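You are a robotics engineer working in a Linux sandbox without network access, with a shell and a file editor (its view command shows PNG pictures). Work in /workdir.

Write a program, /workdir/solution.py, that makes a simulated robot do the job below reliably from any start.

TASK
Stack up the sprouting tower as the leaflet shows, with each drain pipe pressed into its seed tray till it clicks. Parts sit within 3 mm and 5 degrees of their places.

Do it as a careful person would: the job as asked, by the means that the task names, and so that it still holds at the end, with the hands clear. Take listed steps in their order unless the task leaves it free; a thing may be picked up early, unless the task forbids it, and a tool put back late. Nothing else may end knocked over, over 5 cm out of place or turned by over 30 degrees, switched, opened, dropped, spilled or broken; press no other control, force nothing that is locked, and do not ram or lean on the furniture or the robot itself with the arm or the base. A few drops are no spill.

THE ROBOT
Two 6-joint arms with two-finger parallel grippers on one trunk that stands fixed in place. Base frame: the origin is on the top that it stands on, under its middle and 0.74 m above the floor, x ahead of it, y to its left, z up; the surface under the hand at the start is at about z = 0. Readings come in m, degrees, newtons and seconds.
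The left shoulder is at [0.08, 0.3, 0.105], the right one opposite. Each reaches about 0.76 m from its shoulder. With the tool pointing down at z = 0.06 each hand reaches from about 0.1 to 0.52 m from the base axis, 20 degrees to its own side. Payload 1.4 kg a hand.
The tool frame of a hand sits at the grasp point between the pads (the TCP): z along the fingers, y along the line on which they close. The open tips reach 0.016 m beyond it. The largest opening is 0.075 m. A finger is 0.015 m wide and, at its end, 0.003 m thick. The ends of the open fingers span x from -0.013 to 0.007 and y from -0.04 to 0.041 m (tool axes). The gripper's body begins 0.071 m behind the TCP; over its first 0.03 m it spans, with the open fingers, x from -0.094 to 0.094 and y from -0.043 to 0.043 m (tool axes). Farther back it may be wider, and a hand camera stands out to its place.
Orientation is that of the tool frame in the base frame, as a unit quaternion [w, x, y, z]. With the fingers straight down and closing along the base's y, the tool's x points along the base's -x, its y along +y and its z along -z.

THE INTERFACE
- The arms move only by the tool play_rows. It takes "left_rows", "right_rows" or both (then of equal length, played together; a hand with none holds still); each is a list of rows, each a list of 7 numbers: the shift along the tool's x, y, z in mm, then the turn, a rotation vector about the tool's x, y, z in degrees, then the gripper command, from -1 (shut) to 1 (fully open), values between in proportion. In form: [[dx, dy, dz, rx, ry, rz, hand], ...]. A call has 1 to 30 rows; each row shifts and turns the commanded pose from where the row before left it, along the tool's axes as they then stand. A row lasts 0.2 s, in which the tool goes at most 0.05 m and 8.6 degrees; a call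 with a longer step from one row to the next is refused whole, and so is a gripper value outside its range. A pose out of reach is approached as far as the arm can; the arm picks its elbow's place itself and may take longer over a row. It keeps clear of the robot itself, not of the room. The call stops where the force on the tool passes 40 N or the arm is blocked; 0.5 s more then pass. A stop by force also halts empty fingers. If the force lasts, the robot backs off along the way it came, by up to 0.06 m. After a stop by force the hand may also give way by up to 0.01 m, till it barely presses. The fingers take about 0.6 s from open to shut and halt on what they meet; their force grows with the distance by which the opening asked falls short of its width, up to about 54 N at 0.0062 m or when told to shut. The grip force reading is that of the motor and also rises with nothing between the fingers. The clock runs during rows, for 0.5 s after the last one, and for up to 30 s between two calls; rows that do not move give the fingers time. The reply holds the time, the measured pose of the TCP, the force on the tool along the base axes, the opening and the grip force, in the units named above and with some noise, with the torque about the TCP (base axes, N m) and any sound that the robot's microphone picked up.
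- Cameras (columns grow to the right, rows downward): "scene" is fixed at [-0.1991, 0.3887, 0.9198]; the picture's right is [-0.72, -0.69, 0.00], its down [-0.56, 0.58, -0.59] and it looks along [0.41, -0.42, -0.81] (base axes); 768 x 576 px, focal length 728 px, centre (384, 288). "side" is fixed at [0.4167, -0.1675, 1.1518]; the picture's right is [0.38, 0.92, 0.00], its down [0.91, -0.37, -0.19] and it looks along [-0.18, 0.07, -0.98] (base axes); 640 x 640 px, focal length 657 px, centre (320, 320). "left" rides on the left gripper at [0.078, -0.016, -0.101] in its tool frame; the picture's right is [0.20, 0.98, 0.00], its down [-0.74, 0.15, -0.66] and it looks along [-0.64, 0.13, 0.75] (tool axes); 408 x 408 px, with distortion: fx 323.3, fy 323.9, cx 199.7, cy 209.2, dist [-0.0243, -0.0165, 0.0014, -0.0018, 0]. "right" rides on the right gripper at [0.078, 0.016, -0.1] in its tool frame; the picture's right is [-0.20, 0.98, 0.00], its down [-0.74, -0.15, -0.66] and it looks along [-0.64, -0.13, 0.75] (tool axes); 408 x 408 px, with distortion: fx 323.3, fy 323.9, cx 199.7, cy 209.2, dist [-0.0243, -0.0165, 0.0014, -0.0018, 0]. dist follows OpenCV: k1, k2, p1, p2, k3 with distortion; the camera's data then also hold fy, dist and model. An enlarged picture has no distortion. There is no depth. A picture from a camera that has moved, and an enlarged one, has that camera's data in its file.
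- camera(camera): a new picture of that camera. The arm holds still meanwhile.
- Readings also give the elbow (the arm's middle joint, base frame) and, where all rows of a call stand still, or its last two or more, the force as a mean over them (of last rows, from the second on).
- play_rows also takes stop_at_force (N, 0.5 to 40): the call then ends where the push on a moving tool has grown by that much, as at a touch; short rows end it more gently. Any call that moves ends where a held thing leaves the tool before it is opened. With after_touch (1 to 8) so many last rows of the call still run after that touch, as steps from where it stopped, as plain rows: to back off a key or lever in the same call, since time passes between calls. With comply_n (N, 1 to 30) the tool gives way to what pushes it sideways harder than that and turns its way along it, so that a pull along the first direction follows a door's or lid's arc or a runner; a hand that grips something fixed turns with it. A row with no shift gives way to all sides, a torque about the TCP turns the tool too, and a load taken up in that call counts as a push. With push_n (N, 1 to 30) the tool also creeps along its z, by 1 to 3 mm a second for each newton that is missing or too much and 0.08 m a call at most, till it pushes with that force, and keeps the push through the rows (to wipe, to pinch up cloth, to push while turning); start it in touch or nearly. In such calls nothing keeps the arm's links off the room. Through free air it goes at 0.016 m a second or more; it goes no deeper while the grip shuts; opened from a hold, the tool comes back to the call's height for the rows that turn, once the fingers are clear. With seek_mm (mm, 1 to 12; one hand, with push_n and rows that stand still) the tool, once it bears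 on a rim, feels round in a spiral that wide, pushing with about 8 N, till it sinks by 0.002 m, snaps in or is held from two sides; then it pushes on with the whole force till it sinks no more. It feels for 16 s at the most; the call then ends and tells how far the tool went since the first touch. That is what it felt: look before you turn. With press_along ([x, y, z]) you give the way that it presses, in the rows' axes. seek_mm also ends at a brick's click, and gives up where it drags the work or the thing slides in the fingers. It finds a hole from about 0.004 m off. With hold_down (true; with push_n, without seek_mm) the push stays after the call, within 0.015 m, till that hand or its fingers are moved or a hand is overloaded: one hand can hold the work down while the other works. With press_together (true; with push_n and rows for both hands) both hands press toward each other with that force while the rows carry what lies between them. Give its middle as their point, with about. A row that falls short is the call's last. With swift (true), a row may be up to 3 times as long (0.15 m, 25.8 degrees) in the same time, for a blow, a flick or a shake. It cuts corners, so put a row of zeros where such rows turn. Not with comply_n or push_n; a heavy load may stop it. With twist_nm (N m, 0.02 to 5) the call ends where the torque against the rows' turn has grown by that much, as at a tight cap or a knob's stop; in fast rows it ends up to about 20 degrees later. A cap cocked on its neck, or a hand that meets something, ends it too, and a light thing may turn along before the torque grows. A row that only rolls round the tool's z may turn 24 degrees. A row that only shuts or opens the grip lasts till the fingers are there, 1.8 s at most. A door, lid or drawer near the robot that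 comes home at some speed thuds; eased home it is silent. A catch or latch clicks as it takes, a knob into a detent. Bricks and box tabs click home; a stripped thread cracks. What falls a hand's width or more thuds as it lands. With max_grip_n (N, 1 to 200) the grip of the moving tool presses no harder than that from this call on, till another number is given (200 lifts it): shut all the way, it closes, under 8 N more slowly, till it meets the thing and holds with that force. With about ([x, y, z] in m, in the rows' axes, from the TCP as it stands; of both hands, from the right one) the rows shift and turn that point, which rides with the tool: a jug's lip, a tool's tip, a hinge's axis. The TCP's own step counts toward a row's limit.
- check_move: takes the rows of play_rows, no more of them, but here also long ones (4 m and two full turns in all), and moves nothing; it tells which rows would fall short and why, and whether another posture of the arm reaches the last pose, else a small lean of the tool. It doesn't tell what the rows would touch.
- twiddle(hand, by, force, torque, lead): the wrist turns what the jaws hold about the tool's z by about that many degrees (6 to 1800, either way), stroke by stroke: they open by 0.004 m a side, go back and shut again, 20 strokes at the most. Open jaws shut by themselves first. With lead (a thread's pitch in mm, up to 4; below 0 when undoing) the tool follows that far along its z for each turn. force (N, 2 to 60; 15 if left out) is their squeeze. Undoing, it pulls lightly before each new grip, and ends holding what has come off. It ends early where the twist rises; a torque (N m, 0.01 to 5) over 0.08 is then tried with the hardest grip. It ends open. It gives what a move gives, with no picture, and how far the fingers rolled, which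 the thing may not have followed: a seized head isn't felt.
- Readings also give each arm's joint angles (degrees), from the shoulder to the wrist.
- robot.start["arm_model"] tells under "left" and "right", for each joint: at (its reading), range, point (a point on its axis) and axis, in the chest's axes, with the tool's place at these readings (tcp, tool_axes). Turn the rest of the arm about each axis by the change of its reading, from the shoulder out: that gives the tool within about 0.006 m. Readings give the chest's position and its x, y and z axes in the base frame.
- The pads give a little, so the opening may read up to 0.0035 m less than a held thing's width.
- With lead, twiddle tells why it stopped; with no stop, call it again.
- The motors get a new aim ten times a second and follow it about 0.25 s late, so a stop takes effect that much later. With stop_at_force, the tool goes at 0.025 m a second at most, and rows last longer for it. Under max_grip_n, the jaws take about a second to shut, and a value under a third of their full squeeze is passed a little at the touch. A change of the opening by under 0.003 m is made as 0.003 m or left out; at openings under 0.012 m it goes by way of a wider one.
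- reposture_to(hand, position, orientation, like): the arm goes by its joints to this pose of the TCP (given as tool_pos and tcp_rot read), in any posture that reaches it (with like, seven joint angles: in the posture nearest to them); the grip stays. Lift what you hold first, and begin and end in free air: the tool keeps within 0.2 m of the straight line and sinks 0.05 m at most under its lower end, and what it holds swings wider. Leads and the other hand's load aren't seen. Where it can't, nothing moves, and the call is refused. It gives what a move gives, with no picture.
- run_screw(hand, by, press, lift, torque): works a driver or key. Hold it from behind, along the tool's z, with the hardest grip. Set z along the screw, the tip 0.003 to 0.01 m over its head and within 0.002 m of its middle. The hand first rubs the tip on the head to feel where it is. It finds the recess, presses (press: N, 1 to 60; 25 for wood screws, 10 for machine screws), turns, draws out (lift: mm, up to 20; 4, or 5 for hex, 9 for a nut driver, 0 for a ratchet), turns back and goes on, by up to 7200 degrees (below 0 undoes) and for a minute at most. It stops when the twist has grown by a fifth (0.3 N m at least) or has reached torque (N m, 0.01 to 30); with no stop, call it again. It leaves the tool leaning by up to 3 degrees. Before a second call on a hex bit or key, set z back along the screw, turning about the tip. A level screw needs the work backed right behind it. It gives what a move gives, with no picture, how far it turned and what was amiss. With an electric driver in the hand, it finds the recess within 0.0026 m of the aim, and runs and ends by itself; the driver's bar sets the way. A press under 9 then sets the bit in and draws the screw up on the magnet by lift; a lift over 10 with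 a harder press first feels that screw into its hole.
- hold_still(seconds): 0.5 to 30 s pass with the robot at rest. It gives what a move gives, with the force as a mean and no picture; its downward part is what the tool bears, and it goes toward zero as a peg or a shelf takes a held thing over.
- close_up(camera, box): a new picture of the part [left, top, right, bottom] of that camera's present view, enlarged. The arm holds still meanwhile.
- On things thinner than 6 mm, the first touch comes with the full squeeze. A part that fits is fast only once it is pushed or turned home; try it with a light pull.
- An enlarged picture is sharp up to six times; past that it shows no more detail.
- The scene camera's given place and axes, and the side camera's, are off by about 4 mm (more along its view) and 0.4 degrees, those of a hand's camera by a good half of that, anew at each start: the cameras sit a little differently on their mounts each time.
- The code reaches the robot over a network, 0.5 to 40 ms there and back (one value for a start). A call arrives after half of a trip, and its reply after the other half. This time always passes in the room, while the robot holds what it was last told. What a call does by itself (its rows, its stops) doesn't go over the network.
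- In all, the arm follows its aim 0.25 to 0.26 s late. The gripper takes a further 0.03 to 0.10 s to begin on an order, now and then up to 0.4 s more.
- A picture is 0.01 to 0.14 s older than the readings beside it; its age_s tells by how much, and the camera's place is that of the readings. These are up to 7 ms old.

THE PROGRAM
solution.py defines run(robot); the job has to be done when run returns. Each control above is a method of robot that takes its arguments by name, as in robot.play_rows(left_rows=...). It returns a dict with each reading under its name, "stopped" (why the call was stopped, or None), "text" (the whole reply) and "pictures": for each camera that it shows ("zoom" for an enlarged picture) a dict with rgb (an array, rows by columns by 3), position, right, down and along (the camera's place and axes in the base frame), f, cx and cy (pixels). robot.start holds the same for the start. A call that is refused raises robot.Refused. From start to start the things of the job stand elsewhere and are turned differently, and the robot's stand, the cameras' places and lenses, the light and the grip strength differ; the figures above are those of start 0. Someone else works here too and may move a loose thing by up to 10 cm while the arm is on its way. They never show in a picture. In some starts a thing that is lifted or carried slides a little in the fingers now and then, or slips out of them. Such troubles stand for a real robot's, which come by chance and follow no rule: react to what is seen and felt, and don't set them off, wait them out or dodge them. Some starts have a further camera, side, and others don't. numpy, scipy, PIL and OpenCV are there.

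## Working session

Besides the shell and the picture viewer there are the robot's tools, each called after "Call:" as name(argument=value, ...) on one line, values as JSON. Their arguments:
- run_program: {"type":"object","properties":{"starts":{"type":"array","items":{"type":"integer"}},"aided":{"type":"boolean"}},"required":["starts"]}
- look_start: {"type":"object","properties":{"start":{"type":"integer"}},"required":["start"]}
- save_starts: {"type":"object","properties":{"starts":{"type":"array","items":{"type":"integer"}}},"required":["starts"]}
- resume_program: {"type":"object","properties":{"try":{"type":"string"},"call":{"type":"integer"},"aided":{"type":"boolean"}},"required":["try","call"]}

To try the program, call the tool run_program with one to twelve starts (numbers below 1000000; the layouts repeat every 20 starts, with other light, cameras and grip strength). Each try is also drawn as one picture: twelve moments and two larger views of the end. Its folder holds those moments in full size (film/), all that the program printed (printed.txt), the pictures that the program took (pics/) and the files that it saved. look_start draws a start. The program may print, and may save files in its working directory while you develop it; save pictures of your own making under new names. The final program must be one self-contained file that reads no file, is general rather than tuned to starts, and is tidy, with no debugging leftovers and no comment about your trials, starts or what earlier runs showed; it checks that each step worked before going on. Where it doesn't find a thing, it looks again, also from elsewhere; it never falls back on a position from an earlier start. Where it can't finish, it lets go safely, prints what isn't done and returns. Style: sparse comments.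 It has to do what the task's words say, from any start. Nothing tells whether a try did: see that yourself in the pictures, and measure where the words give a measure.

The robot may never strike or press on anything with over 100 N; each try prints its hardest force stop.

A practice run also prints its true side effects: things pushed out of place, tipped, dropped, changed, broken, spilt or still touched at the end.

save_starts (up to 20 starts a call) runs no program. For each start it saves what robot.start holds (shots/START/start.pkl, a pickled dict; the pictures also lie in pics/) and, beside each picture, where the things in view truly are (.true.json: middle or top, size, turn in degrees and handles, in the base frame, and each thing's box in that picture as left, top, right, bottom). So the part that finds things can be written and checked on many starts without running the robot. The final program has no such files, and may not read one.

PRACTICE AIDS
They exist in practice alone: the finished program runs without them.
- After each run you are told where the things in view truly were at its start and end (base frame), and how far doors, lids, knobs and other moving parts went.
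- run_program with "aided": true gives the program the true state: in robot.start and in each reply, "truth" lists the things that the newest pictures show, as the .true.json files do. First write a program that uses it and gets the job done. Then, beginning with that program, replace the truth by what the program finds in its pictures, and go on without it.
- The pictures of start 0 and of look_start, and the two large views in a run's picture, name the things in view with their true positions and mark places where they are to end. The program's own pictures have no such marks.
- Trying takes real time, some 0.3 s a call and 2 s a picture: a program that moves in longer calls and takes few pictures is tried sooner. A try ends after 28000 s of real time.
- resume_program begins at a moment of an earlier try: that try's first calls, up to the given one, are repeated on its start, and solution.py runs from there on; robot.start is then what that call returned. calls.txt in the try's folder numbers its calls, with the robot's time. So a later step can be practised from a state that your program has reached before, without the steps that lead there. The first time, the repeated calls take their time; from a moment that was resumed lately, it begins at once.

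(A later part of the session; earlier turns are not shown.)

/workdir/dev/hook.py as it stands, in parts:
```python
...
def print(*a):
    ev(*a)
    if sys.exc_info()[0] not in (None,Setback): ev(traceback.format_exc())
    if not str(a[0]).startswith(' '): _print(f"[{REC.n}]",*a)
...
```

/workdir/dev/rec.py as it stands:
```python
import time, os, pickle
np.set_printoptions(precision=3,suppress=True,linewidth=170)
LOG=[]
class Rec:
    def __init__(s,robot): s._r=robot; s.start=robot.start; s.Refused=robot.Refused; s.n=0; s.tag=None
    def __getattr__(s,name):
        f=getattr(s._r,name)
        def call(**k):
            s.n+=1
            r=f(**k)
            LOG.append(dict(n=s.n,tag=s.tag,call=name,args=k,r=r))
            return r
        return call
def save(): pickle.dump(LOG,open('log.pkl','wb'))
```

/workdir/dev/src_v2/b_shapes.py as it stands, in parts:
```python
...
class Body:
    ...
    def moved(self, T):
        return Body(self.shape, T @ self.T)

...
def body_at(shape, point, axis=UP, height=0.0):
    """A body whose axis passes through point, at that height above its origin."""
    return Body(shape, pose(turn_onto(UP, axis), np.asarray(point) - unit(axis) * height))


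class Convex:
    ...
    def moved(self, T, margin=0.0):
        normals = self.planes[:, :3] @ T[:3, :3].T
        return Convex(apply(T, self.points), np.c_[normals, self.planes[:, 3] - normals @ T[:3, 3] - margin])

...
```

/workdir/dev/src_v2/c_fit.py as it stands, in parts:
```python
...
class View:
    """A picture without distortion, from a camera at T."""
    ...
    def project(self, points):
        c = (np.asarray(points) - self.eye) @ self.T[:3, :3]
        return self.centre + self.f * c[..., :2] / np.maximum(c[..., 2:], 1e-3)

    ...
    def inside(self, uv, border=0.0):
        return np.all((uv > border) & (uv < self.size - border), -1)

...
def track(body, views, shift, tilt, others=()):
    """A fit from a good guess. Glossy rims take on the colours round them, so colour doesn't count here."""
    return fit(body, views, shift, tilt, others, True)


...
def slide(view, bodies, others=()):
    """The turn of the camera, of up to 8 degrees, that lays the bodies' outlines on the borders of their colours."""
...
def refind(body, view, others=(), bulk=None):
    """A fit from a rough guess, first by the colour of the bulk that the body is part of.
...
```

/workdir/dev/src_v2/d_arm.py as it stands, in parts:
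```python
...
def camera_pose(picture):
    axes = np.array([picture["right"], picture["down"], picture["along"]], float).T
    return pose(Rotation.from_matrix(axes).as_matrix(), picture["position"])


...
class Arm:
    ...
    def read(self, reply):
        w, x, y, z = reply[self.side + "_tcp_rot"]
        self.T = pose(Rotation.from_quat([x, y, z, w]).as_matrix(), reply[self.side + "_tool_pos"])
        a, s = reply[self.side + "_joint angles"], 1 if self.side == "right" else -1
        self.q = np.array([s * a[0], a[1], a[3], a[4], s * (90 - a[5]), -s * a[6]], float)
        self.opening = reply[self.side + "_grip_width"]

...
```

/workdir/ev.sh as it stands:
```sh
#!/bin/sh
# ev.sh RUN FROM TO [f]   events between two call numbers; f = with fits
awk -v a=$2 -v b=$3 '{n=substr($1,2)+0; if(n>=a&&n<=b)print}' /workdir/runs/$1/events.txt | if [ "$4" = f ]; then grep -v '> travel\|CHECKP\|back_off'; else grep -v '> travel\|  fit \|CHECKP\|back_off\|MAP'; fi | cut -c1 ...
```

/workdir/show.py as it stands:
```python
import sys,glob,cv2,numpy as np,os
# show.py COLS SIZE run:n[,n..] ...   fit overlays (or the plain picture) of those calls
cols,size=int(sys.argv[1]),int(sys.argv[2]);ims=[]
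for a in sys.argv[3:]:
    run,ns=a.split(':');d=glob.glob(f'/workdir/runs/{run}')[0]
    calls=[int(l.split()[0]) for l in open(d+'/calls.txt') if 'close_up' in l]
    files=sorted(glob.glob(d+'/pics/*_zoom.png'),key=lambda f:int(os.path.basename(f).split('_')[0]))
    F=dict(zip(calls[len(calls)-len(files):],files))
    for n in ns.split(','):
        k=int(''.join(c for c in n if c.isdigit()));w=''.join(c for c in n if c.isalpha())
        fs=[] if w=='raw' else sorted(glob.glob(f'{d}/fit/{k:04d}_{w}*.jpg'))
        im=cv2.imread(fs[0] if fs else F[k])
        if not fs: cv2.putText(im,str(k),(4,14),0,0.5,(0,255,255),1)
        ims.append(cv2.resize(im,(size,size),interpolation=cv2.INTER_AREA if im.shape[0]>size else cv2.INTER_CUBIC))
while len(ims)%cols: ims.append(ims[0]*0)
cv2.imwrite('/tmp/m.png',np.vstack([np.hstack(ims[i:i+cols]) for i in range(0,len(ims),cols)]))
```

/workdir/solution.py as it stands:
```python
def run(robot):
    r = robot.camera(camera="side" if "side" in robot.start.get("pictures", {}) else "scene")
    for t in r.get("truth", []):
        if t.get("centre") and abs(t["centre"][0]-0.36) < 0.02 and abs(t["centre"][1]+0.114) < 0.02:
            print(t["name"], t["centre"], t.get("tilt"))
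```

Call:
resume_program(try="031_start235", call=394, aided=true)

```text
start 235: the program ran to its end; ended at 398 s after 1 calls; force stops 0; side effects: none; picture: runs/032_start235/film.png
truly, at the start (base frame, m): sprouter basin middle [0.359, -0.114, 0.023], turned -86.0 degrees; seed tray middle [0.245, 0.228, 0.03], turned -174.0 degrees; seed mesh middle [0.437, -0.303, 0.017], turned -90.0 degrees; siphon bell middle [0.286, 0.135, 0.022], turned -173.0 degrees; seed tray middle [0.444, 0.254, 0.032], turned -105.0 degrees; seed mesh middle [0.509, -0.457, 0.016], turned 77.0 degrees; siphon bell middle [0.212, 0.041, 0.013], turned -90.0 degrees; seed tray middle [0.437, 0.043, 0.032], turned -90.0 degrees; seed mesh middle [0.234, -0.473, 0.017], turned 90.0 degrees; siphon bell middle [0.214, -0.001, 0.013], turned -90.0 degrees; sprouter lid middle [0.259, -0.276, 0.024], turned 60.0 degrees; drain pipe middle [0.345, 0.075, 0.015], turned -26.0 degrees; drain pipe middle [0.448, 0.124, 0.015], turned -51.0 degrees; drain pipe middle [0.397, 0.157, 0.015], turned 74.0 degrees; sprouting tower mesh board middle [0.365, -0.375, 0.004], turned -90.0 degrees; sprouting tower tray board middle [0.365, 0.115, 0.009], turned -90.0 degrees
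truly, at the end (base frame, m): sprouter basin middle [0.359, -0.114, 0.023], turned -86.0 degrees; seed tray middle [0.36, -0.114, 0.062], turned 135.0 degrees; seed mesh middle [0.437, -0.303, 0.017], turned -90.0 degrees; siphon bell middle [0.361, -0.114, 0.064], turned 158.0 degrees; seed tray middle [0.469, 0.339, 0.024], turned -116.0 degrees; seed mesh middle [0.509, -0.457, 0.016], turned 77.0 degrees; siphon bell middle [0.212, 0.041, 0.013], turned -90.0 degrees; seed tray middle [0.36, -0.115, 0.102], turned -100.0 degrees; seed mesh middle [0.36, -0.114, 0.059], turned 170.0 degrees; siphon bell middle [0.214, -0.001, 0.013], turned -90.0 degrees; sprouter lid middle [0.259, -0.276, 0.024], turned 60.0 degrees; drain pipe middle [0.345, 0.075, 0.015], turned -26.0 degrees; drain pipe middle [0.448, 0.124, 0.015], turned -51.0 degrees; drain pipe middle [0.36, -0.114, 0.059], turned 104.0 degrees; sprouting tower tray board middle [0.365, 0.115, 0.009], turned -90.0 degrees; sprouting tower mesh board middle [0.365, -0.375, 0.004], turned -90.0 degrees
sprouter basin [0.359, -0.114, 0.023] 0
seed tray [0.36, -0.114, 0.062] 0
siphon bell [0.361, -0.114, 0.064] 0
seed tray [0.36, -0.115, 0.102] 0
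seed mesh [0.36, -0.114, 0.059] 0
drain pipe [0.36, -0.114, 0.059] 0
```

```bash
cd /workdir; grep -n "Shape(\|^TRAY\|^BASIN\|^LID\|^STACKS" -A3 src/b_shapes.py | head -50
```

```text
201:BASIN = Shape("basin", "white", [(0, 0), (57, 0), (60, 3), (60, 45.5, 0.2), (59.5, 46, 0.3), (56, 46, 0.2), (55, 45, 0.3),
202-                                 (55, 6.5, 0.1), (0, 6.5)])
203:TRAY_OUTLINE = [(5, 0), (51.5, 0, 0.1), (53.5, 2, 0.1), (53.5, 8), (58, 8), (58, 48, 0.4), (55.6, 48, 0.3), (55, 47.2, 0.2),
204-                (55, 11.7), (8.9, 11.7, 0.1), (8.9, 16, 0.4), (6.1, 16, 0.4), (5, 14.6, 0.4)]
205:TRAY = Shape("tray", "green", TRAY_OUTLINE)
206:PIPE = Shape("pipe", "white", [(0, 0), (3.4, 0, 0.4), (4.82, 1.6, 0.3), (4.82, 7, 0.2), (8.03, 7, 0.5), (8.03, 9, 0.5),
207-                               (6.03, 9, 0.3), (6.03, 22, 0.15), (5, 23.1, 0.3), (3.55, 23.1, 0.7), (3.55, 12), (0, 12)])
208:MESH = Shape("mesh", "white", [(13.7, 0), (53.5, 0, 0.2), (53.5, 5, 0.2), (17, 5), (17, 18, 0.5), (14.9, 18, 0.2), (13.7, 16.8, 0.3)])
209:HUB = Shape("hub", "white", [(13.7, 0), (14, 0), (17, 5), (17, 18, 0.5), (14.9, 18, 0.2), (13.7, 16.8, 0.3)])
210:BELL = Shape("bell", "red", [(0, 0), (0, 22), (10.7, 22), (10.7, 0.8, 0.3), (13.05, 0.8, 0.3), (13.05, 21.9, 0.3), (11.95, 25, 0.3),
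211-                             (0, 25)])
212:STACKS = [Shape("stack", "green", [(5, 8 - 40 * n), (58, 8 - 40 * n), *TRAY_OUTLINE[5:]]) for n in range(3)]
213:LID = Shape("lid", "dark green", [(0, 8), (50.5, 8), (50.5, 0), (52, 0, 0.1), (53.5, 2, 0.1), (53.5, 8), (58, 8, 0.2),
214-                                  (58, 10.5, 0.2), (12, 14.5, 0.2), (12, 30, 0.4), (10, 32, 0.4), (0, 32)])
```

```bash
cd /workdir && cp dev/final_v2.py solution.py && ls runs | sed 's/_.*//' | uniq -c | tail -12 | tr '\n' ' '; cat > dev/shifts.py <<'E'
import sys,re,glob,numpy as np,collections
st=collections.defaultdict(list)
for d in sorted(sum((glob.glob(f'/workdir/runs/{a}*') for a in sys.argv[1:]),[])):
    last={};step=None;start={};n0=0
    def close():
        if step:
            for z in start:
                v=np.subtract(last[z],start[z]);top=z==max(start)
                if top: st[step].append(v)
                if np.hypot(*v)>1.9: print(d[-11:],n0,step,'tray',z,start[z],'->',last[z])
    nxt=None
    for l in open(d+'/events.txt'):
        if '> fetch' in l: nxt=l.split('fetch ')[1].split('@')[0]
        if '> place' in l: close();step=nxt;start=dict(last);n0=l.split()[0]
        if 'TRUE' in l:
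            for m in re.finditer(r'tray\((-?\d+),(-?\d+),(\d+)/(\d+)',l):
                z=int(m[3])
                if (z-62)%40==0 and abs(int(m[1]))<9 and abs(int(m[2]))<9: last[z]=(int(m[1]),int(m[2]))
    close()
for k,v in st.items(): v=np.array(v);print(k,len(v),v.mean(0).round(2),v.std(0).round(2),(np.hypot(*v.T)>1.9).sum())
E
python3 dev/shifts.py 026 027 029 030
```

```text
      8 021       7 022      12 023      12 024      12 025      12 026      12 027      12 028      12 029      12 030      12 031       1 032 26_start126 [638 pipe tray 142 (0, -1) -> (1, 1)
26_start130 [597 bell tray 62 (0, 1) -> (2, 1)
26_start130 [597 bell tray 102 (1, 1) -> (3, 1)
26_start130 [690 tray tray 142 (-1, 1) -> (1, -1)
26_start136 [576 tray tray 102 (0, 0) -> (2, 2)
27_start145 [423 tray tray 102 (-6, 7) -> (0, 0)
27_start149 [641 tray tray 142 (-7, -3) -> (1, -1)
27_start150 [658 tray tray 142 (-3, 2) -> (1, 0)
29_start160 [703 tray tray 142 (-2, -1) -> (0, 0)
29_start170 [702 tray tray 142 (-2, 3) -> (1, 0)
29_start174 [482 pipe tray 102 (1, 0) -> (0, 2)
30_start136 [594 tray tray 142 (-2, -1) -> (0, 0)
30_start150 [718 tray tray 142 (-5, 0) -> (-1, 0)
pipe 142 [-0.04  0.15] [0.43 0.43] 1
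mesh 143 [0.03 0.  ] [0.2 0. ] 0
bell 144 [0. 0.] [0. 0.] 0
tray 95 [ 0.33 -0.03] [1.26 0.92] 9
lid 46 [ 0.04 -0.04] [0.2 0.2] 0
```

```bash
cd /workdir && cat dev/load.py; sed -n 1,300p src/c_fit.py
```

```text
import glob
for _f in sorted(glob.glob('/workdir/src/[a-y]_*.py'))+['/workdir/dev/rec.py','/workdir/dev/draw.py','/workdir/dev/plot.py']: exec(compile(open(_f).read(),_f,'exec'))


# ---------------------------------------------------------------- fitting shapes to pictures

WOOD = np.array([1.28, 1.0, 0.685])


def ramp(x, low, high):
    return np.clip((x - low) / (high - low), 0.0, 1.0)


def colour_match(rgb, colour):
    r, g, b = rgb[..., 0], rgb[..., 1], rgb[..., 2]
    top = np.maximum(np.maximum(r, g), b) + 6.0
    if colour == "red":
        return ramp((r - np.maximum(g, b)) / top, 0.33, 0.5)
    if colour == "white":
        return ramp((top - 6.0 - np.minimum(np.minimum(r, g), b)) / top, 0.38, 0.26)
    return ramp((g - np.maximum(r, b)) / top, 0.06, 0.16)


def white_balance(rgb):
    """The gains that give the table's wood, the warmest large patch in a picture, its usual colour."""
    rgb = cv2.blur(np.float32(rgb), (5, 5)) + 1
    rgb = rgb[rgb[..., 1] > min(40, np.median(rgb[..., 1]))]
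    warmth = np.log(rgb[:, 0] / rgb[:, 2])
    cool, warm = np.percentile(warmth, [25, 95])
    wood = rgb[warmth >= (cool + warm) / 2]
    return WOOD / np.median(wood / wood[:, 1:2], 0) if warm - cool > 0.35 else np.ones(3)


class View:
    """A picture without distortion, from a camera at T."""

    def __init__(self, picture, T, hiders=()):
        self.rgb = np.ascontiguousarray(picture["rgb"], np.float32)
        self.T, self.eye, self.hiders = T, T[:3, 3], list(hiders)
        self.f, self.centre = float(picture["f"]), np.array([picture["cx"], picture["cy"]], float)
        self.size = np.array(self.rgb.shape[1::-1], float)

    def project(self, points):
        c = (np.asarray(points) - self.eye) @ self.T[:3, :3]
        return self.centre + self.f * c[..., :2] / np.maximum(c[..., 2:], 1e-3)

    def depth(self, points):
        return (np.asarray(points) - self.eye) @ self.T[:3, 2]

    def ray(self, uv):
        xy = (np.asarray(uv, float) - self.centre) / self.f
        return np.concatenate([xy, np.ones_like(xy[..., :1])], -1) @ self.T[:3, :3].T

    def on_level(self, uv, z):
        d = self.ray(uv)
        return self.eye + d * (z - self.eye[2]) / np.minimum(d[..., 2:], -1e-3)

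    def inside(self, uv, border=0.0):
        return np.all((uv > border) & (uv < self.size - border), -1)

    def sample(self, uv, image=None):
        uv = np.asarray(uv, np.float32) - 0.5
        return cv2.remap(self.rgb if image is None else image, uv[..., 0], uv[..., 1], cv2.INTER_LINEAR,
                         borderMode=cv2.BORDER_REPLICATE)


class Edges:
    """A body's visible edges in some views, and the picture edges that lie across each of them."""

    def __init__(self, body, views, others, reach, count, plain=False):
        others = others(body) if callable(others) else others
        self.join([self.gather(body, v, others, reach, count, plain) for v in views])

    def join(self, rows):
        rows = [r for r in rows if r is not None]
        self.n = 0
        if rows:
            self.uv, self.normal, self.J, self.weight, self.outer, self.at, self.strength = map(np.concatenate, zip(*rows))
            self.n = len(self.uv)

    @staticmethod
    def gather(body, view, others, reach, count, plain):
        shape, R = body.shape, body.T[:3, :3]
        depth = view.depth(body.middle)
        if depth < 0.02:
            return None
        span = min(shape.extent, 0.6 * view.size.max() * depth / view.f)
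        step = max(span * 16 / count, 2.5 * depth / view.f)
        P, _, out, weight, outer = shape.contours(apply(inv(body.T), view.eye), step)
        P, out = apply(body.T, P), out @ R.T
        uv = view.project(P)
        keep = view.inside(uv, 4) & (view.depth(P) > 0.02)
        for other in list(others) + view.hiders:
            if keep.any():
                hit = other.first_hit(view.eye, P[keep] + out[keep] * 2e-4)
                if isinstance(other, Body) and other.shape.colour[-5:] == shape.colour[-5:]:
                    outer[keep] &= np.isinf(hit)
                keep[keep] = hit > 0.997
        if keep.sum() < 3:
            return None
        P, out, uv, weight, outer = P[keep], out[keep], uv[keep], weight[keep], outer[keep]
        normal = out @ view.T[:3, :2]
        size = np.linalg.norm(normal, axis=1)[:, None]
        normal /= size
        move = out * view.f / (view.depth(P)[:, None] * size)
        J = np.c_[move, np.cross(P - body.middle, move) @ R[:, :2]]

        offsets = np.arange(-reach - 4, reach + 5)
        line = uv[:, None] + normal[:, None] * offsets[None, :, None]
        along = normal[:, None, ::-1] * [1.3, -1.3]
        strip = (view.sample(line) + view.sample(line + along) + view.sample(line - along)) / 3
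        ahead, behind = 0.6 * strip[:, 4:-2] + 0.4 * strip[:, 5:-1], 0.6 * strip[:, 2:-4] + 0.4 * strip[:, 1:-5]
        rise = np.linalg.norm(ahead - behind, axis=2)
        level = (ahead + behind).mean(2) / 2 + 40.0
        left, mid, right = rise[:, :-2], rise[:, 1:-1], rise[:, 2:]
        peak = (mid > left) & (mid >= right) & view.inside(line[:, 4:-4], 2)
        at = offsets[4:-4] + np.clip(0.5 * (left - right) / np.minimum(left - 2 * mid + right, -1e-6), -0.5, 0.5)
        contrast = (mid / level[:, 1:-1]) ** 2
        strength = peak * contrast / (contrast + 0.09 ** 2)
        if not plain:
            inner, beyond = (strip[:, 1:-7] + strip[:, 2:-6]) / 2, (strip[:, 7:-1] + strip[:, 8:]) / 2
            own, there = colour_match(inner, shape.colour), colour_match(beyond, shape.colour)
            if shape.colour == "white":
                there = there * ramp(beyond.mean(2) / (inner.mean(2) + 1), 0.7, 0.95)
            strength *= (0.15 + 0.85 * own) * np.where(outer[:, None], 1 - 0.6 * there, 0.3 + 0.7 * colour_match(beyond, shape.colour))
        best = np.argsort(-strength, 1)[:, :min(10, 2 + reach // 3)]
        return uv, normal, J, weight, outer, np.take_along_axis(at, best, 1), np.take_along_axis(strength, best, 1)

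    def search(self, root, offset, reach, rng):
        """The shifts that fit best, by annealed sampling; root is a square root of the prior's covariance."""
        grid = np.arange(-reach - 1, reach + 1.1, 0.5)
        A = self.J @ root
        spread, V = np.linalg.eigh(A.T @ A / self.n)
        spread = np.sqrt(np.maximum(spread, 1e-12))
        centre = np.linalg.solve(root, -offset)
        seeds, blur = np.zeros((1, len(root))), reach / 2.2
        while blur > 0.7:
            tries = np.repeat(seeds, 1200 // len(seeds), 0)
            tries = np.vstack([seeds, tries + (rng.standard_normal(tries.shape) * np.minimum(1.0, 0.8 * blur / spread)) @ V.T])
            blur /= 1.7
            table = (self.strength[:, :, None] * np.exp(-0.5 * ((grid - self.at[:, :, None]) / max(blur, 0.8)) ** 2)).max(1)
            table = (table * self.weight[:, None]).astype(np.float32)
            index = np.clip(((tries @ A.T - grid[0]) * 2 + 0.5).astype(np.int32), 0, len(grid) - 1)
            score = table.ravel()[index + np.arange(self.n) * len(grid)].sum(1) / self.weight.sum()
            score -= 0.004 * ((tries - centre) ** 2).sum(1)
            seeds = tries[np.argsort(-score)[:24]]
        chosen = [seeds[0]]
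        for s in seeds:
            if len(chosen) < 4 and all(np.abs(A @ (s - c)).mean() > 1.0 for c in chosen):
                chosen.append(s)
        return [root @ s for s in chosen]

    def polish(self, x, information, offset):
        for blur in (1.6, 1.2, 1.0, 0.8, 0.8, 0.8):
            gap = self.at - (self.J @ x)[:, None]
            like = self.strength * np.exp(-0.5 * (gap / blur) ** 2)
            k = like.argmax(1)[:, None]
            gap, like = np.take_along_axis(gap, k, 1)[:, 0], np.take_along_axis(like, k, 1)[:, 0]
            w = like * self.weight / 1.5 ** 2
            H = self.J.T @ (self.J * w[:, None]) + information
            x = x + np.linalg.solve(H, self.J.T @ (w * gap) - information @ (x + offset))
        return (like * self.weight).sum() / self.weight.sum(), x, H


def nudged(body, x):
    R = Rotation.from_rotvec(body.T[:3, :2] @ x[3:]).as_matrix() @ body.T[:3, :3]
    return Body(body.shape, pose(R, body.middle + x[:3] - R @ body.shape.middle))


def fit(guess, views, shift, tilt, others=(), plain=False, count=260):
    """Lay a body on the pictures, starting from a guess that is off by about shift (m) and tilt (degrees).

    Either may be a matrix whose columns are the errors to expect. A plain fit goes by edges of any colour.
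    The others may hide the body; a function gives them if they move with it.
    The result carries score (the share of its edges that were found), seen (their number) and doubt (m).
    """
    rng, prior = np.random.default_rng(0), np.zeros((5, 5))
    shift, tilt = np.dot(np.eye(3), shift), np.radians(np.dot(guess.T[:3, :2].T, tilt))
    prior[:3, :3], prior[3:, 3:] = shift @ shift.T, tilt @ tilt.T
    information, root = np.linalg.inv(prior), np.linalg.cholesky(prior)
    scale = max(v.f / max(v.depth(guess.middle), 0.05) for v in views)
    error = np.linalg.norm(shift, 2) + 0.6 * guess.shape.extent * np.linalg.norm(tilt, 2)
    reach = int(np.clip(2.2 * error * scale, 5, 60))
    body, offset = Body(guess.shape, guess.T), np.zeros(5)
    body.score, body.seen, body.support, body.doubt = 0.0, 0, 0.0, 1.0
    for reach in (reach, max(5, reach // 3), 4, 3):
        edges = Edges(body, views, others, reach, count, plain)
        if edges.n < 12:
            body.score = 0.0
            break
        starts = edges.search(root, offset, reach, rng) if reach > 4 else [np.zeros(5)]
        results = [edges.polish(x, information, offset) for x in starts]
        score, x, H = max(results, key=lambda r: r[0] - 0.004 * (r[1] + offset) @ information @ (r[1] + offset))
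        body, offset = nudged(body, x), offset + x
        body.score, body.seen, body.support = score, edges.n, (score - 0.3) * edges.weight.sum()
        body.covariance = np.linalg.inv(H)
        body.doubt = math.sqrt(np.linalg.eigvalsh(body.covariance[:3, :3])[-1])
    return body


class StackEdges(Edges):
    """The edges of several bodies; each has a matrix that gives its share of a common motion."""

    def __init__(self, bodies, shares, views, others, reach):
        rows = [(self.gather(b, v, [o for o in bodies + others if o is not b], reach, 220, True), share)
                for b, share in zip(bodies, shares) for v in views]
        self.join([(*r[:2], r[2] @ share, *r[3:]) for r, share in rows if r is not None])


def fit_stack(bodies, views, others):
    """Fit bodies that stand on one another, the topmost first: they keep their heights, and each has a little play.

    Gives the bodies and the support for them.
    """
    R, shares = bodies[0].T[:3, :2], []
    for k, body in enumerate(bodies):
        share = np.eye(5, 3 + 2 * len(bodies))
        share[:3, 3:5] = np.cross(R.T, body.middle - bodies[0].middle).T
        share[:3, 5:5 + 2 * k] = np.tile(R, k)
        shares.append(share)
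    root = np.diag([0.002] * 3 + [math.radians(1)] * 2 + [0.0008] * (2 * len(bodies) - 2))
    information, offset, rng = np.linalg.inv(root @ root), np.zeros(len(root)), np.random.default_rng(0)
    for reach in (9, 4, 3):
        edges = StackEdges(bodies, shares, views, others(bodies[0]), reach)
        if edges.n < 12:
            return bodies, 0.0
        starts = edges.search(root, offset, reach, rng) if reach > 4 else [0 * offset]
        score, x, _ = max((edges.polish(x, information, offset) for x in starts), key=lambda r: r[0])
        bodies, offset = [nudged(b, share @ x) for b, share in zip(bodies, shares)], offset + x
    return bodies, (score - 0.3) * edges.weight.sum()


def track(body, views, shift, tilt, others=()):
    """A fit from a good guess. Glossy rims take on the colours round them, so colour doesn't count here."""
    return fit(body, views, shift, tilt, others, True)


def likeliest(fits):
    return max(fits, key=lambda b: b.support)


def ranged(body, view, shares, shift, tilt, others=()):
    """The likeliest of the fits that start from several distances, each farther by a share of the guessed one."""
    return likeliest(track(body.moved(translation(d)), [view], shift, tilt, others) for d in np.outer(shares, body.middle - view.eye))


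def slide(view, bodies, others=()):
    """The turn of the camera, of up to 8 degrees, that lays the bodies' outlines on the borders of their colours."""
    scale, score = view.f / view.depth(bodies[0].middle), 0.0
    turns = np.dstack(np.meshgrid(*[np.linspace(-0.14, 0.14, 41)] * 2)).reshape(-1, 2)
    for body in bodies:
        edges = Edges(body, [view], [b for b in [*bodies, *others] if b is not body], 3, 260)
        if edges.n and edges.outer.any():
            mask = cv2.GaussianBlur(colour_match(view.rgb, body.shape.colour), (0, 0), 0.003 * scale)
            uv, step = edges.uv[edges.outer] + view.f * turns[:, None], 0.004 * scale * edges.normal[edges.outer]
            score += (view.sample(uv - step, mask) - view.sample(uv + step, mask)).sum(1)
    u, v = turns[np.argmax(score * np.exp(-0.5 * (turns ** 2).sum(1) / 0.16 ** 2))]
    at = view.project(bodies[0].middle)
    R = turn_onto(view.ray(at), view.ray(at + view.f * np.array([u, v])))
    return pose(R, view.eye - R @ view.eye)


def refind(body, view, others=(), bulk=None):
    """A fit from a rough guess, first by the colour of the bulk that the body is part of.

    An inner rim may pass for the outer one, so other distances are tried too.
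    """
    rough = [fit(Body(bulk or body.shape, body.T), [view], leeway(0.005, view.T[:3, :2] * s), 4, others) for s in (0.004, 0.012)]
    seen = Body(body.shape, likeliest(fit(b, [view], 0.003, 2, others) for b in rough).T)
    return ranged(seen, view, (0, -0.013, 0.013, -0.026, 0.026, -0.05), 0.0015, 2, others)


def scan(view, body, span, count=6):
    """Fits of a body that may be off by `span` across the line of sight, from where the edges run most like its own."""
    image = cv2.GaussianBlur(view.rgb, (0, 0), 1.2)
    gx, gy = (cv2.Sobel(image, cv2.CV_32F, *d, scale=0.5) for d in ((1, 0), (0, 1)))
    field = np.dstack([(gx * gx - gy * gy).sum(2), (2 * gx * gy).sum(2)])
    field /= ((gx * gx + gy * gy).sum(2) + (0.1 * (image.mean(2) + 40)) ** 2)[..., None]
    ray, found = body.middle - view.eye, []
    field = cv2.GaussianBlur(field, (0, 0), 0.0005 * view.f / view.depth(body.middle))
    shifts = np.dstack(np.meshgrid(*[np.linspace(-span / 3, span / 3, 29)] * 2)).reshape(-1, 2)
    for x, y, farther in itertools.product((-1, 0, 1), (-1, 0, 1), (-0.1, 0, 0.1)):
        guess = body.moved(translation(view.T[:3, :2] @ [x, y] * span * 2 / 3 + ray * farther))
        edges = Edges(guess, [view], (), 3, 160, True)
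        if edges.n > 20:
            nx, ny = edges.normal.T
            seen = view.sample(edges.uv + shifts[:, None] * view.f / view.depth(guess.middle), field)
            score = (seen * np.c_[nx * nx - ny * ny, 2 * nx * ny]).sum(2) @ edges.weight / math.sqrt(edges.weight.sum())
            found += [(score[k], guess.moved(translation(view.T[:3, :2] @ shifts[k]))) for k in np.argsort(-score)[:40]]
    chosen = []
    for _, guess in sorted(found, key=lambda f: -f[0]):
        if len(chosen) < count and all(angle(guess.middle - view.eye, c.middle - view.eye) > 1.2 for c in chosen):
            chosen.append(guess)
    fits = [track(track(guess, [view], leeway(0.001, unit(ray) * 0.006), 5), [view], 0.001, 2) for guess in chosen]
    return sorted(fits, key=lambda b: -b.support)
```

```bash
cd /workdir && cat > /tmp/t235.py <<'E'
exec(open('/workdir/dev/load.py').read())
import json,os
from PIL import Image
d='/workdir/runs/031_start235'
calls=[int(l.split()[0]) for l in open(d+'/calls.txt') if 'close_up' in l]
files=sorted(glob.glob(d+'/pics/*_zoom.png'),key=lambda f:int(os.path.basename(f).split('_')[0]))
F=dict(zip(calls[len(calls)-len(files):],files))
def view(n):
    p=json.load(open(F[n][:-3]+'json'));p['rgb']=np.array(Image.open(F[n]).convert('RGB'))
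    return View(p,camera_pose(p))
base=body_at(TRAY,[0.36,-0.114,0.078],UP)
first=True
for n in [n for n in F if 441<=n<=534 or 624<=n<=690]:
    v=view(n)
    if v.f>520 or v.eye[2]>0.6 or np.linalg.norm(v.eye-base.middle)>0.3 or not v.inside(v.project(base.middle),60): continue
    b=base.moved(slide(v,[base])) if first else base
    b=refind(b,v) 
    b=track(b,[v],0.001,1)
    if b.score>0.35: base=b;first=False
    print(n,round(v.f),np.round(v.eye*1e3),np.round(b.at(0.048)*1e3,1),np.round(b.axis,3),round(b.score,2))
E
python3 /tmp/t235.py; sed -n 441,470p runs/031_start235/calls.txt | tr '\n' ';'
```

```text
441 312 [ 265. -141.  266.] [ 362.4 -110.   125.4] [-0.006 -0.042  0.999] 0.7
444 312 [ 260. -152.  214.] [ 362.  -111.3  127.2] [-0.008 -0.048  0.999] 0.64
447 312 [ 261. -153.  209.] [ 361.6 -111.5  125.9] [-0.006 -0.046  0.999] 0.61
458 312 [ 264. -152.  202.] [ 361.8 -112.1  126. ] [-0.008 -0.046  0.999] 0.55
468 486 [ 265. -154.  272.] [ 362.6 -110.3  125.8] [-0.007 -0.039  0.999] 0.67
487 312 [ 259. -148.  253.] [ 361.4 -108.2  126.6] [-0.    -0.04   0.999] 0.53
489 312 [ 249. -158.  226.] [ 362.3 -110.   128.6] [-0.005 -0.048  0.999] 0.55
491 312 [ 252. -159.  220.] [ 362.4 -110.4  127.9] [-0.005 -0.052  0.999] 0.56
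510 312 [ 255. -158.  211.] [ 362.  -110.9  127.6] [-0.005 -0.047  0.999] 0.61
517 312 [ 258. -156.  202.] [ 361.7 -111.1  127. ] [-0.006 -0.048  0.999] 0.55
531 312 [ 261. -154.  192.] [ 361.5 -111.8  126.6] [-0.006 -0.047  0.999] 0.48
534 458 [ 260. -157.  260.] [ 362.5 -109.   126.7] [-0.002 -0.042  0.999] 0.66
627 312 [ 239. -164.  188.] [ 362.  -110.6  130.8] [-0.007 -0.053  0.999] 0.57
630 312 [ 242. -163.  186.] [ 362.1 -110.7  130. ] [-0.007 -0.051  0.999] 0.56
641 312 [ 243. -165.  186.] [ 362.1 -110.9  130.1] [-0.006 -0.05   0.999] 0.59
648 312 [ 239. -165.  179.] [ 361.2 -110.   130.8] [-0.008 -0.051  0.999] 0.6
654 312 [ 239. -164.  183.] [ 361.4 -109.6  130.4] [-0.007 -0.052  0.999] 0.58
659 312 [ 240. -163.  183.] [ 361.4 -108.9  130.3] [-0.009 -0.053  0.999] 0.59
676 312 [ 241. -162.  178.] [ 361.3 -109.9  129.9] [-0.008 -0.051  0.999] 0.58
685 312 [ 243. -161.  174.] [ 361.1 -110.4  130.4] [-0.009 -0.051  0.999] 0.55
441 463.1 s close_up;442 463.4 s close_up;443 465.8 s play_rows;444 465.8 s close_up;445 465.9 s close_up;446 467.5 s play_rows;447 467.5 s close_up;448 467.5 s close_up;449 468.3 s play_rows;450 469.1 s play_rows;451 469.8 s play_rows;452 470.5 s play_rows;453 471.2 s play_rows;454 471.9 s play_rows;455 472.6 s play_rows;456 473.4 s play_rows;457 474.1 s play_rows;458 474.1 s close_up;459 474.1 s close_up;460 475.3 s play_rows;461 476.4 s play_rows;462 477.6 s play_rows;463 478.7 s play_rows;464 479.6 s play_rows;465 480.3 s play_rows;466 481.0 s play_rows;467 483.7 s play_rows;468 483.7 s close_up;469 483.8 s close_up;470 483.9 s close_up;
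```

```bash
cd /workdir && sed -e 's/0.36,-0.114,0.078/0.36,-0.114,0.118/; s/441<=n<=534 or 624<=n<=690/886<=n<=1000/' /tmp/t235.py > /tmp/t235b.py && python3 /tmp/t235b.py; sed -n '797,823p;888,920p' runs/031_start235/calls.txt | tr '\n' ';'; python3 show.py 4 380 031_start235:798raw,799raw,805raw,821raw,894raw,898raw,911raw,917raw 2>&1 | tail -1; grep -h "press" runs/030*/events.txt | awk '{print $4}' | sort -n | uniq -c;  grep -h "press.*True" runs/030*/events.txt | cut -c1-80 | head -40
```

```text
887 312 [ 258. -147.  296.] [ 364.1 -108.   166.4] [-0.005 -0.044  0.999] 0.75
890 312 [ 263. -151.  251.] [ 363.5 -109.7  167.4] [-0.009 -0.047  0.999] 0.62
893 312 [ 262. -152.  249.] [ 363.3 -109.9  166.4] [-0.006 -0.044  0.999] 0.6
897 312 [ 263. -152.  248.] [ 363.4 -110.1  167. ] [-0.006 -0.045  0.999] 0.59
906 312 [ 265. -152.  242.] [ 363.5 -110.3  167. ] [-0.008 -0.047  0.999] 0.56
917 456 [ 258. -158.  303.] [ 364.6 -107.2  167.2] [-0.006 -0.046  0.999] 0.71
938 312 [ 252. -152.  276.] [ 362.6 -105.7  168.6] [-0.003 -0.051  0.999] 0.48
940 312 [ 242. -160.  248.] [ 363.8 -108.   170.5] [-0.011 -0.056  0.998] 0.57
942 312 [ 245. -162.  242.] [ 363.9 -108.1  169.6] [-0.009 -0.057  0.998] 0.57
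953 312 [ 248. -160.  232.] [ 363.9 -109.   168.7] [-0.006 -0.049  0.999] 0.63
970 312 [ 251. -158.  223.] [ 363.7 -109.4  169.3] [-0.01  -0.051  0.999] 0.56
982 312 [ 253. -156.  216.] [ 363.2 -109.4  167.2] [-0.006 -0.05   0.999] 0.51
985 416 [ 252. -160.  282.] [ 364.3 -107.4  168.2] [-0.001 -0.047  0.999] 0.68
797 864.9 s close_up;798 865.5 s close_up;799 865.6 s close_up;800 867.5 s play_rows;801 867.6 s close_up;802 867.6 s close_up;803 869.1 s play_rows;804 869.1 s close_up;805 869.1 s close_up;806 870.1 s play_rows;807 870.8 s play_rows;808 871.5 s play_rows;809 872.2 s play_rows;810 872.9 s play_rows;811 873.7 s play_rows;812 874.4 s play_rows;813 875.1 s play_rows;814 875.8 s play_rows;815 876.5 s play_rows;816 877.2 s play_rows;817 877.2 s close_up;818 877.3 s close_up;819 878.2 s play_rows;820 880.8 s play_rows;821 880.8 s close_up;822 880.8 s close_up;823 880.9 s close_up;888 969.4 s close_up;889 971.8 s play_rows;890 971.8 s close_up;891 971.8 s close_up;892 973.2 s play_rows;893 973.2 s close_up;894 973.2 s close_up;895 974.0 s play_rows;896 974.8 s play_rows;897 974.8 s close_up;898 974.8 s close_up;899 975.6 s play_rows;900 976.3 s play_rows;901 977.0 s play_rows;902 977.8 s play_rows;903 978.5 s play_rows;904 979.2 s play_rows;905 979.9 s play_rows;906 979.9 s close_up;907 979.9 s close_up;908 981.1 s play_rows;909 982.3 s play_rows;910 983.4 s play_rows;911 984.5 s play_rows;912 985.6 s play_rows;913 986.7 s play_rows;914 987.4 s play_rows;915 988.4 s play_rows;916 991.1 s play_rows;917 991.1 s close_up;918 991.1 s close_up;919 991.2 s close_up;920 991.3 s close_up;KeyError: 911
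     36 4
     36 8
     36 12
     36 16
     28 20
[170 184s]    press 16 [-0.8 -0.  -2.8] True
[443 426s]    press 20 [-0.2 -0.8 -5. ] True
[717 683s]    press 20 [-0.9 -0.3 -4.6] True
[228 239s]    press 20 [-2.4  0.3 -3.8] True
[525 534s]    press 20 [-1.4  0.7 -3.1] True
[823 854s]    press 20 [-0.7  0.7 -3.6] True
[220 242s]    press 20 [-1.6 -0.5 -4.9] True
[483 499s]    press 20 [-1.6 -0.2 -5. ] True
[817 868s]    press 20 [-1.2 -0.  -4.2] True
[227 257s]    press 16 [ 0.7 -1.7 -2.6] True
[503 512s]    press 20 [ 0.3 -1.4 -3.4] True
[812 846s]    press 16 [-0.2 -0.8 -2.1] True
[181 206s]    press 20 [-0.7 -1.1 -4.2] True
[437 460s]    press 20 [-0.5 -0.7 -2.7] True
[780 829s]    press 16 [-0.5  0.3 -3.2] True
[222 254s]    press 20 [-0.9 -0.2 -3.2] True
[552 546s]    press 16 [-0.3 -1.  -3. ] True
[863 837s]    press 20 [ 0.2 -1.2 -4.8] True
[142 153s]    press 20 [-1.1 -0.3 -2.6] True
[373 361s]    press 20 [-0.5 -0.6 -3.5] True
[711 704s]    press 16 [-0.4  2.5 -3.1] True
[214 259s]    press 20 [-1.6 -0.9 -8. ] True
[499 512s]    press 20 [-2.1 -0.8 -8. ] True
[875 906s]    press 20 [-2.6 -0.1 -7.6] True
[230 282s]    press 20 [-1.8  0.6 -4.3] True
[501 553s]    press 20 [-2.1  1.  -5.5] True
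[842 940s]    press 20 [-1.2  0.1 -5.1] True
[256 346s]    press 20 [-1.  -0.7 -2.8] True
[549 627s]    press 20 [-0.7 -1.  -3.5] True
[842 919s]    press 20 [-0.3 -1.3 -2.4] True
[247 296s]    press 16 [-0.6 -0.6 -1.7] True
[521 571s]    press 20 [-0.9  0.4 -2.5] True
[893 946s]    press 20 [-0.3 -0.4 -2.1] True
[226 268s]    press 20 [-2.2  0.5 -6.4] True
[545 540s]    press 20 [-1.7 -1.9 -6.4] True
[906 938s]    press 16 [-1.5 -0.8 -4.3] True
```

```bash
cd /workdir && python3 show.py 4 380 031_start235:797raw,798raw,799raw,802raw,805raw,818raw,821raw,887raw 2>&1 | tail -1; grep -n "def tiers" -A16 src/g_room.py; grep -n "def outline" -A10 src/g_room.py
```

```text
63:    def tiers(self, base):
64-        """The trays and the basin from the top down, given where the topmost of them is seen."""
65-        return [b.moved(carrying(self.base(), base)) for b in self.tower[::-1] if b.shape in (BASIN, TRAY)]
66-
67-    def contents(self, base):
68-        """What lies in the topmost tray, given where that is seen."""
69-        return [b.moved(carrying(self.base(), base)) for b in self.tower[self.tower.index(self.base()) + 1:]]
70-
71-    def outline(self, base):
72-        """The tower's trays as one solid, and its basin, given where the topmost of them is seen."""
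73-        *trays, basin = self.tiers(base)
74-        return [Body(STACKS[len(trays) - 1], base.T), basin] if trays else [basin]
75-
76-    def grounded(self, body, eye):
77-        """The body, slid along the line of sight till it rests on the table or a board."""
78-        ray = (body.middle - eye) / (eye[2] - body.middle[2])
79-        rings, supports = apply(body.T, body.shape.rings()), Obstacles([TABLE] if body.shape is BASIN else self.supports)
71:    def outline(self, base):
72-        """The tower's trays as one solid, and its basin, given where the topmost of them is seen."""
73-        *trays, basin = self.tiers(base)
74-        return [Body(STACKS[len(trays) - 1], base.T), basin] if trays else [basin]
75-
76-    def grounded(self, body, eye):
77-        """The body, slid along the line of sight till it rests on the table or a board."""
78-        ray = (body.middle - eye) / (eye[2] - body.middle[2])
79-        rings, supports = apply(body.T, body.shape.rings()), Obstacles([TABLE] if body.shape is BASIN else self.supports)
80-        for drop in np.arange(-0.02, 0.02, 0.0005):
81-            if supports.clearance(np.c_[rings + ray * drop, np.zeros(len(rings))], 0.001) < 0.0003:
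```

View /tmp/m.png

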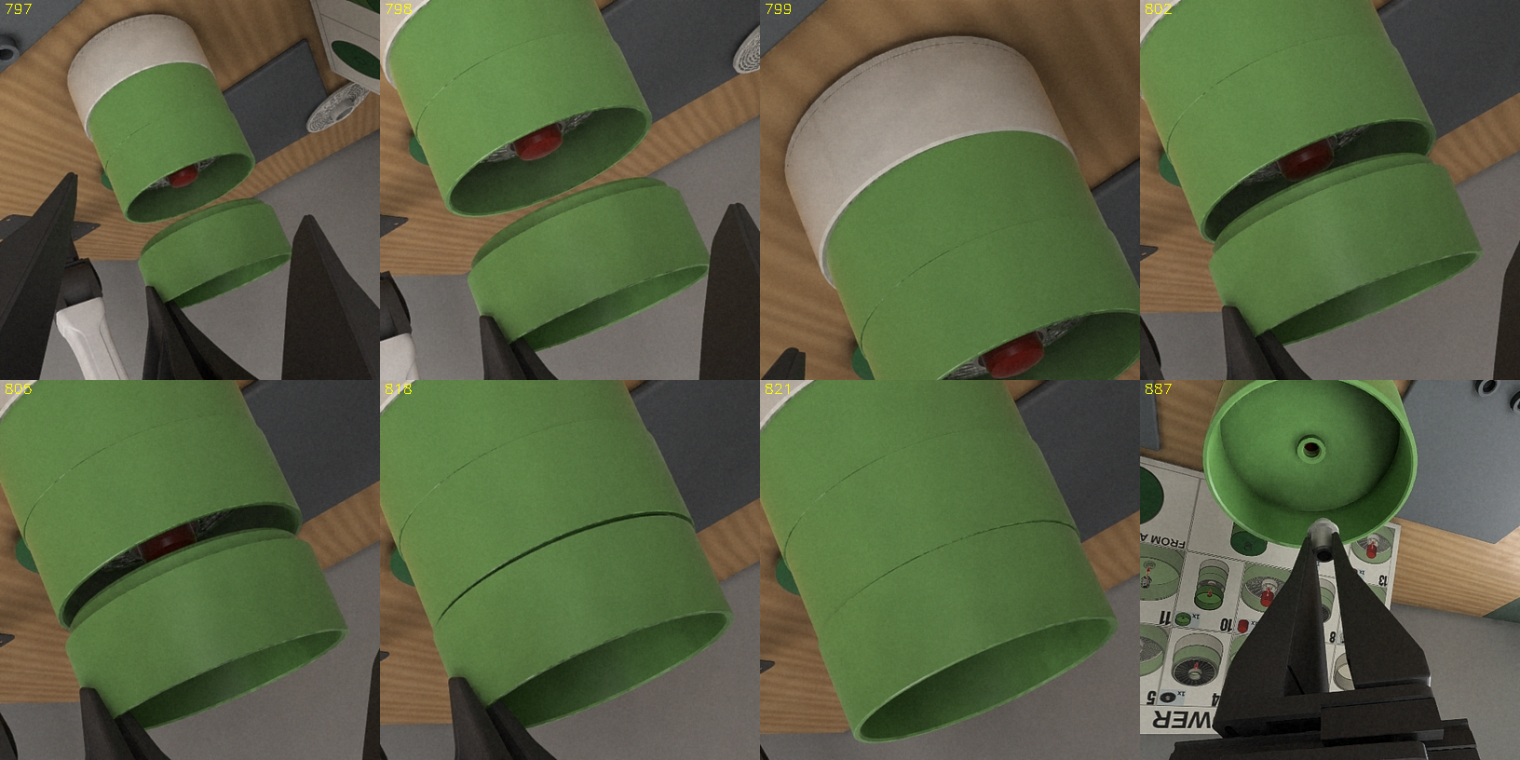

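```bash
cd /workdir && python3 - <<'E'
import glob,os,cv2,numpy as np
d='runs/031_start235'
calls=[l.split() for l in open(d+'/calls.txt')]
cu=[c for c in calls if 'close_up' in c[-1]]
files=sorted(glob.glob(d+'/pics/*_zoom.png'),key=lambda f:int(os.path.basename(f).split('_')[0]))
F=list(zip(cu[len(cu)-len(files):],files))
sel=[(c,f) for c,f in F if 688<int(c[0])<798]
print(len(sel))
ims=[]
for c,f in sel[:40]:
    im=cv2.resize(cv2.imread(f),(200,200),interpolation=cv2.INTER_AREA);cv2.putText(im,c[0],(4,14),0,0.5,(0,255,255),1);ims.append(im)
while len(ims)%8: ims.append(ims[0]*0)
cv2.imwrite('/tmp/m.png',np.vstack([np.hstack(ims[i:i+8]) for i in range(0,len(ims),8)]))
E
W=190 ./ev.sh 026_start130 640 800 | head -60
```

```text
37
[641 647s] > sight right pipe@[0.335 0.05  0.016]/99,-98
[643 647s] < sight pipe@[0.334 0.052 0.019]/101,-99 cpu 0.8
[644 647s] Setback: the pipe lies otherwise than thought
[644 647s] > survey (tray) <function Job.advanc
[646 647s] > choose tray
[646 647s] < choose (tray@[0.497 0.243 0.032]/6,41 left hold7) cpu 0.1
[646 647s] > fetch tray@[0.497 0.243 0.032]/6,41 left
[652 667s] > sight left tray@[0.501 0.231 0.032]/6,41
[653 667s] < sight tray@[0.501 0.231 0.031]/4,66 cpu 0.4
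[654 668s] > close_in left tray@[0.501 0.231 0.031]/4,66
[663 677s]     TRUE tray@[0.492 0.231 0.03 ]/7
[665 680s] < fetch left cpu 1.2
[665 680s] > set_down left
[665 680s] > resting_place left
[665 680s] < resting_place ([ 0.204 -0.104  0.048] tray@[ 0.16  -0.131  0.024]/0,0) cpu 0.6
[666 688s]     TRUE mesh(0,1,99/0) bell(0,0,104/0) tray(0,1,102/0) pipe(0,1,99/0)
[667 691s]     TRUE tray(1,1,62/0) mesh(1,1,99/0) tray@[ 0.169 -0.127  0.027]/4 bell(2,1,104/0) tray(2,1,102/0) mesh(1,1,59/0) pipe(2,1,99/0) pipe(1,1,59/0)
[668 693s]     TRUE tray@[ 0.171 -0.138  0.025]/1 bell(1,0,64/0)
[669 694s]     TRUE basin@[ 0.325 -0.116  0.023]/0 tray(2,1,62/0) mesh(1,1,99/0) tray@[ 0.171 -0.138  0.024]/0 bell(2,1,104/0) tray(3,1,102/0) mesh(1,1,59/0) bell(1,0,64/0) pipe(3,1,99/0) pi
[670 697s] > survey (tray) <function Job.advanc
[673 697s] > choose tray
[673 697s] < choose (tray@[ 0.182 -0.131  0.024]/0,158 right hold7) cpu 0.1
[673 697s] > fetch tray@[ 0.182 -0.131  0.024]/0,158 right
[679 721s] > sight right tray@[ 0.164 -0.131  0.024]/0,158
[680 721s] < sight tray@[ 0.162 -0.132  0.023]/2,-39 cpu 0.5
[681 722s] > close_in right tray@[ 0.162 -0.132  0.023]/2,-39
[688 730s]     TRUE tray@[ 0.17  -0.137  0.024]/0
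[690 732s] < fetch right cpu 1.2
[690 732s] > place right [ 0.281 -0.072  0.165]
[691 737s]     TRUE tray(-6,3,182/2)
[691 737s] > post left right
[693 744s]     TRUE tray(-5,3,182/2)
[694 750s]     TRUE tray(-5,3,183/2)
[699 750s]    stack 150 [-2.4 -1.6  0. ]
[700 754s]     TRUE tray(-2,1,163/4)
[702 754s]    look 2.9 21.1 3.7
[703 756s]     TRUE tray(-1,1,155/2)
[705 756s]    look 1.9 12.6 2.5
[706 756s]     TRUE tray(0,1,154/2)
[707 757s]     TRUE tray(0,0,154/2)
[709 757s]    look 0.6 11.8 2.3
[711 759s]     TRUE tray(1,0,152/2)
[713 761s]     TRUE tray(1,-1,152/2)
[714 761s]     TRUE tray(1,-1,150/1)
[716 763s]     TRUE tray(1,-1,149/1)
[717 764s]     TRUE tray(2,0,147/1)
[718 764s]     TRUE tray(1,0,146/1)
[720 766s]     TRUE tray(2,0,146/1)
[721 766s]     TRUE mesh(1,0,99/0) tray(1,0,144/0) bell(2,0,104/0) tray(2,1,102/0) pipe(2,1,99/0)
[722 766s]    look 1.1 -0.3 0.4
[725 769s]     TRUE bell(1,0,103/0) tray(2,0,102/0) pipe(2,0,99/0)
[726 769s]     TRUE tray(1,0,145/0) bell(1,0,104/0)
[726 769s]    look 0.5 1.3 0.6
[727 770s]     TRUE mesh(0,0,99/0) tray(1,-1,142/0)
[729 772s]    inspect tray 0.64 1.9 -0.4 0.1
[729 772s] > survey (pipe) <function Job.advanc
[731 772s] > choose pipe
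[731 772s] < choose (pipe@[0.349 0.054 0.016]/101,-99 left hold21) cpu 0.2
[731 772s] > fetch pipe@[0.349 0.054 0.016]/101,-99 left
[736 786s] > sight left pipe@[0.335 0.041 0.016]/101,-99
```

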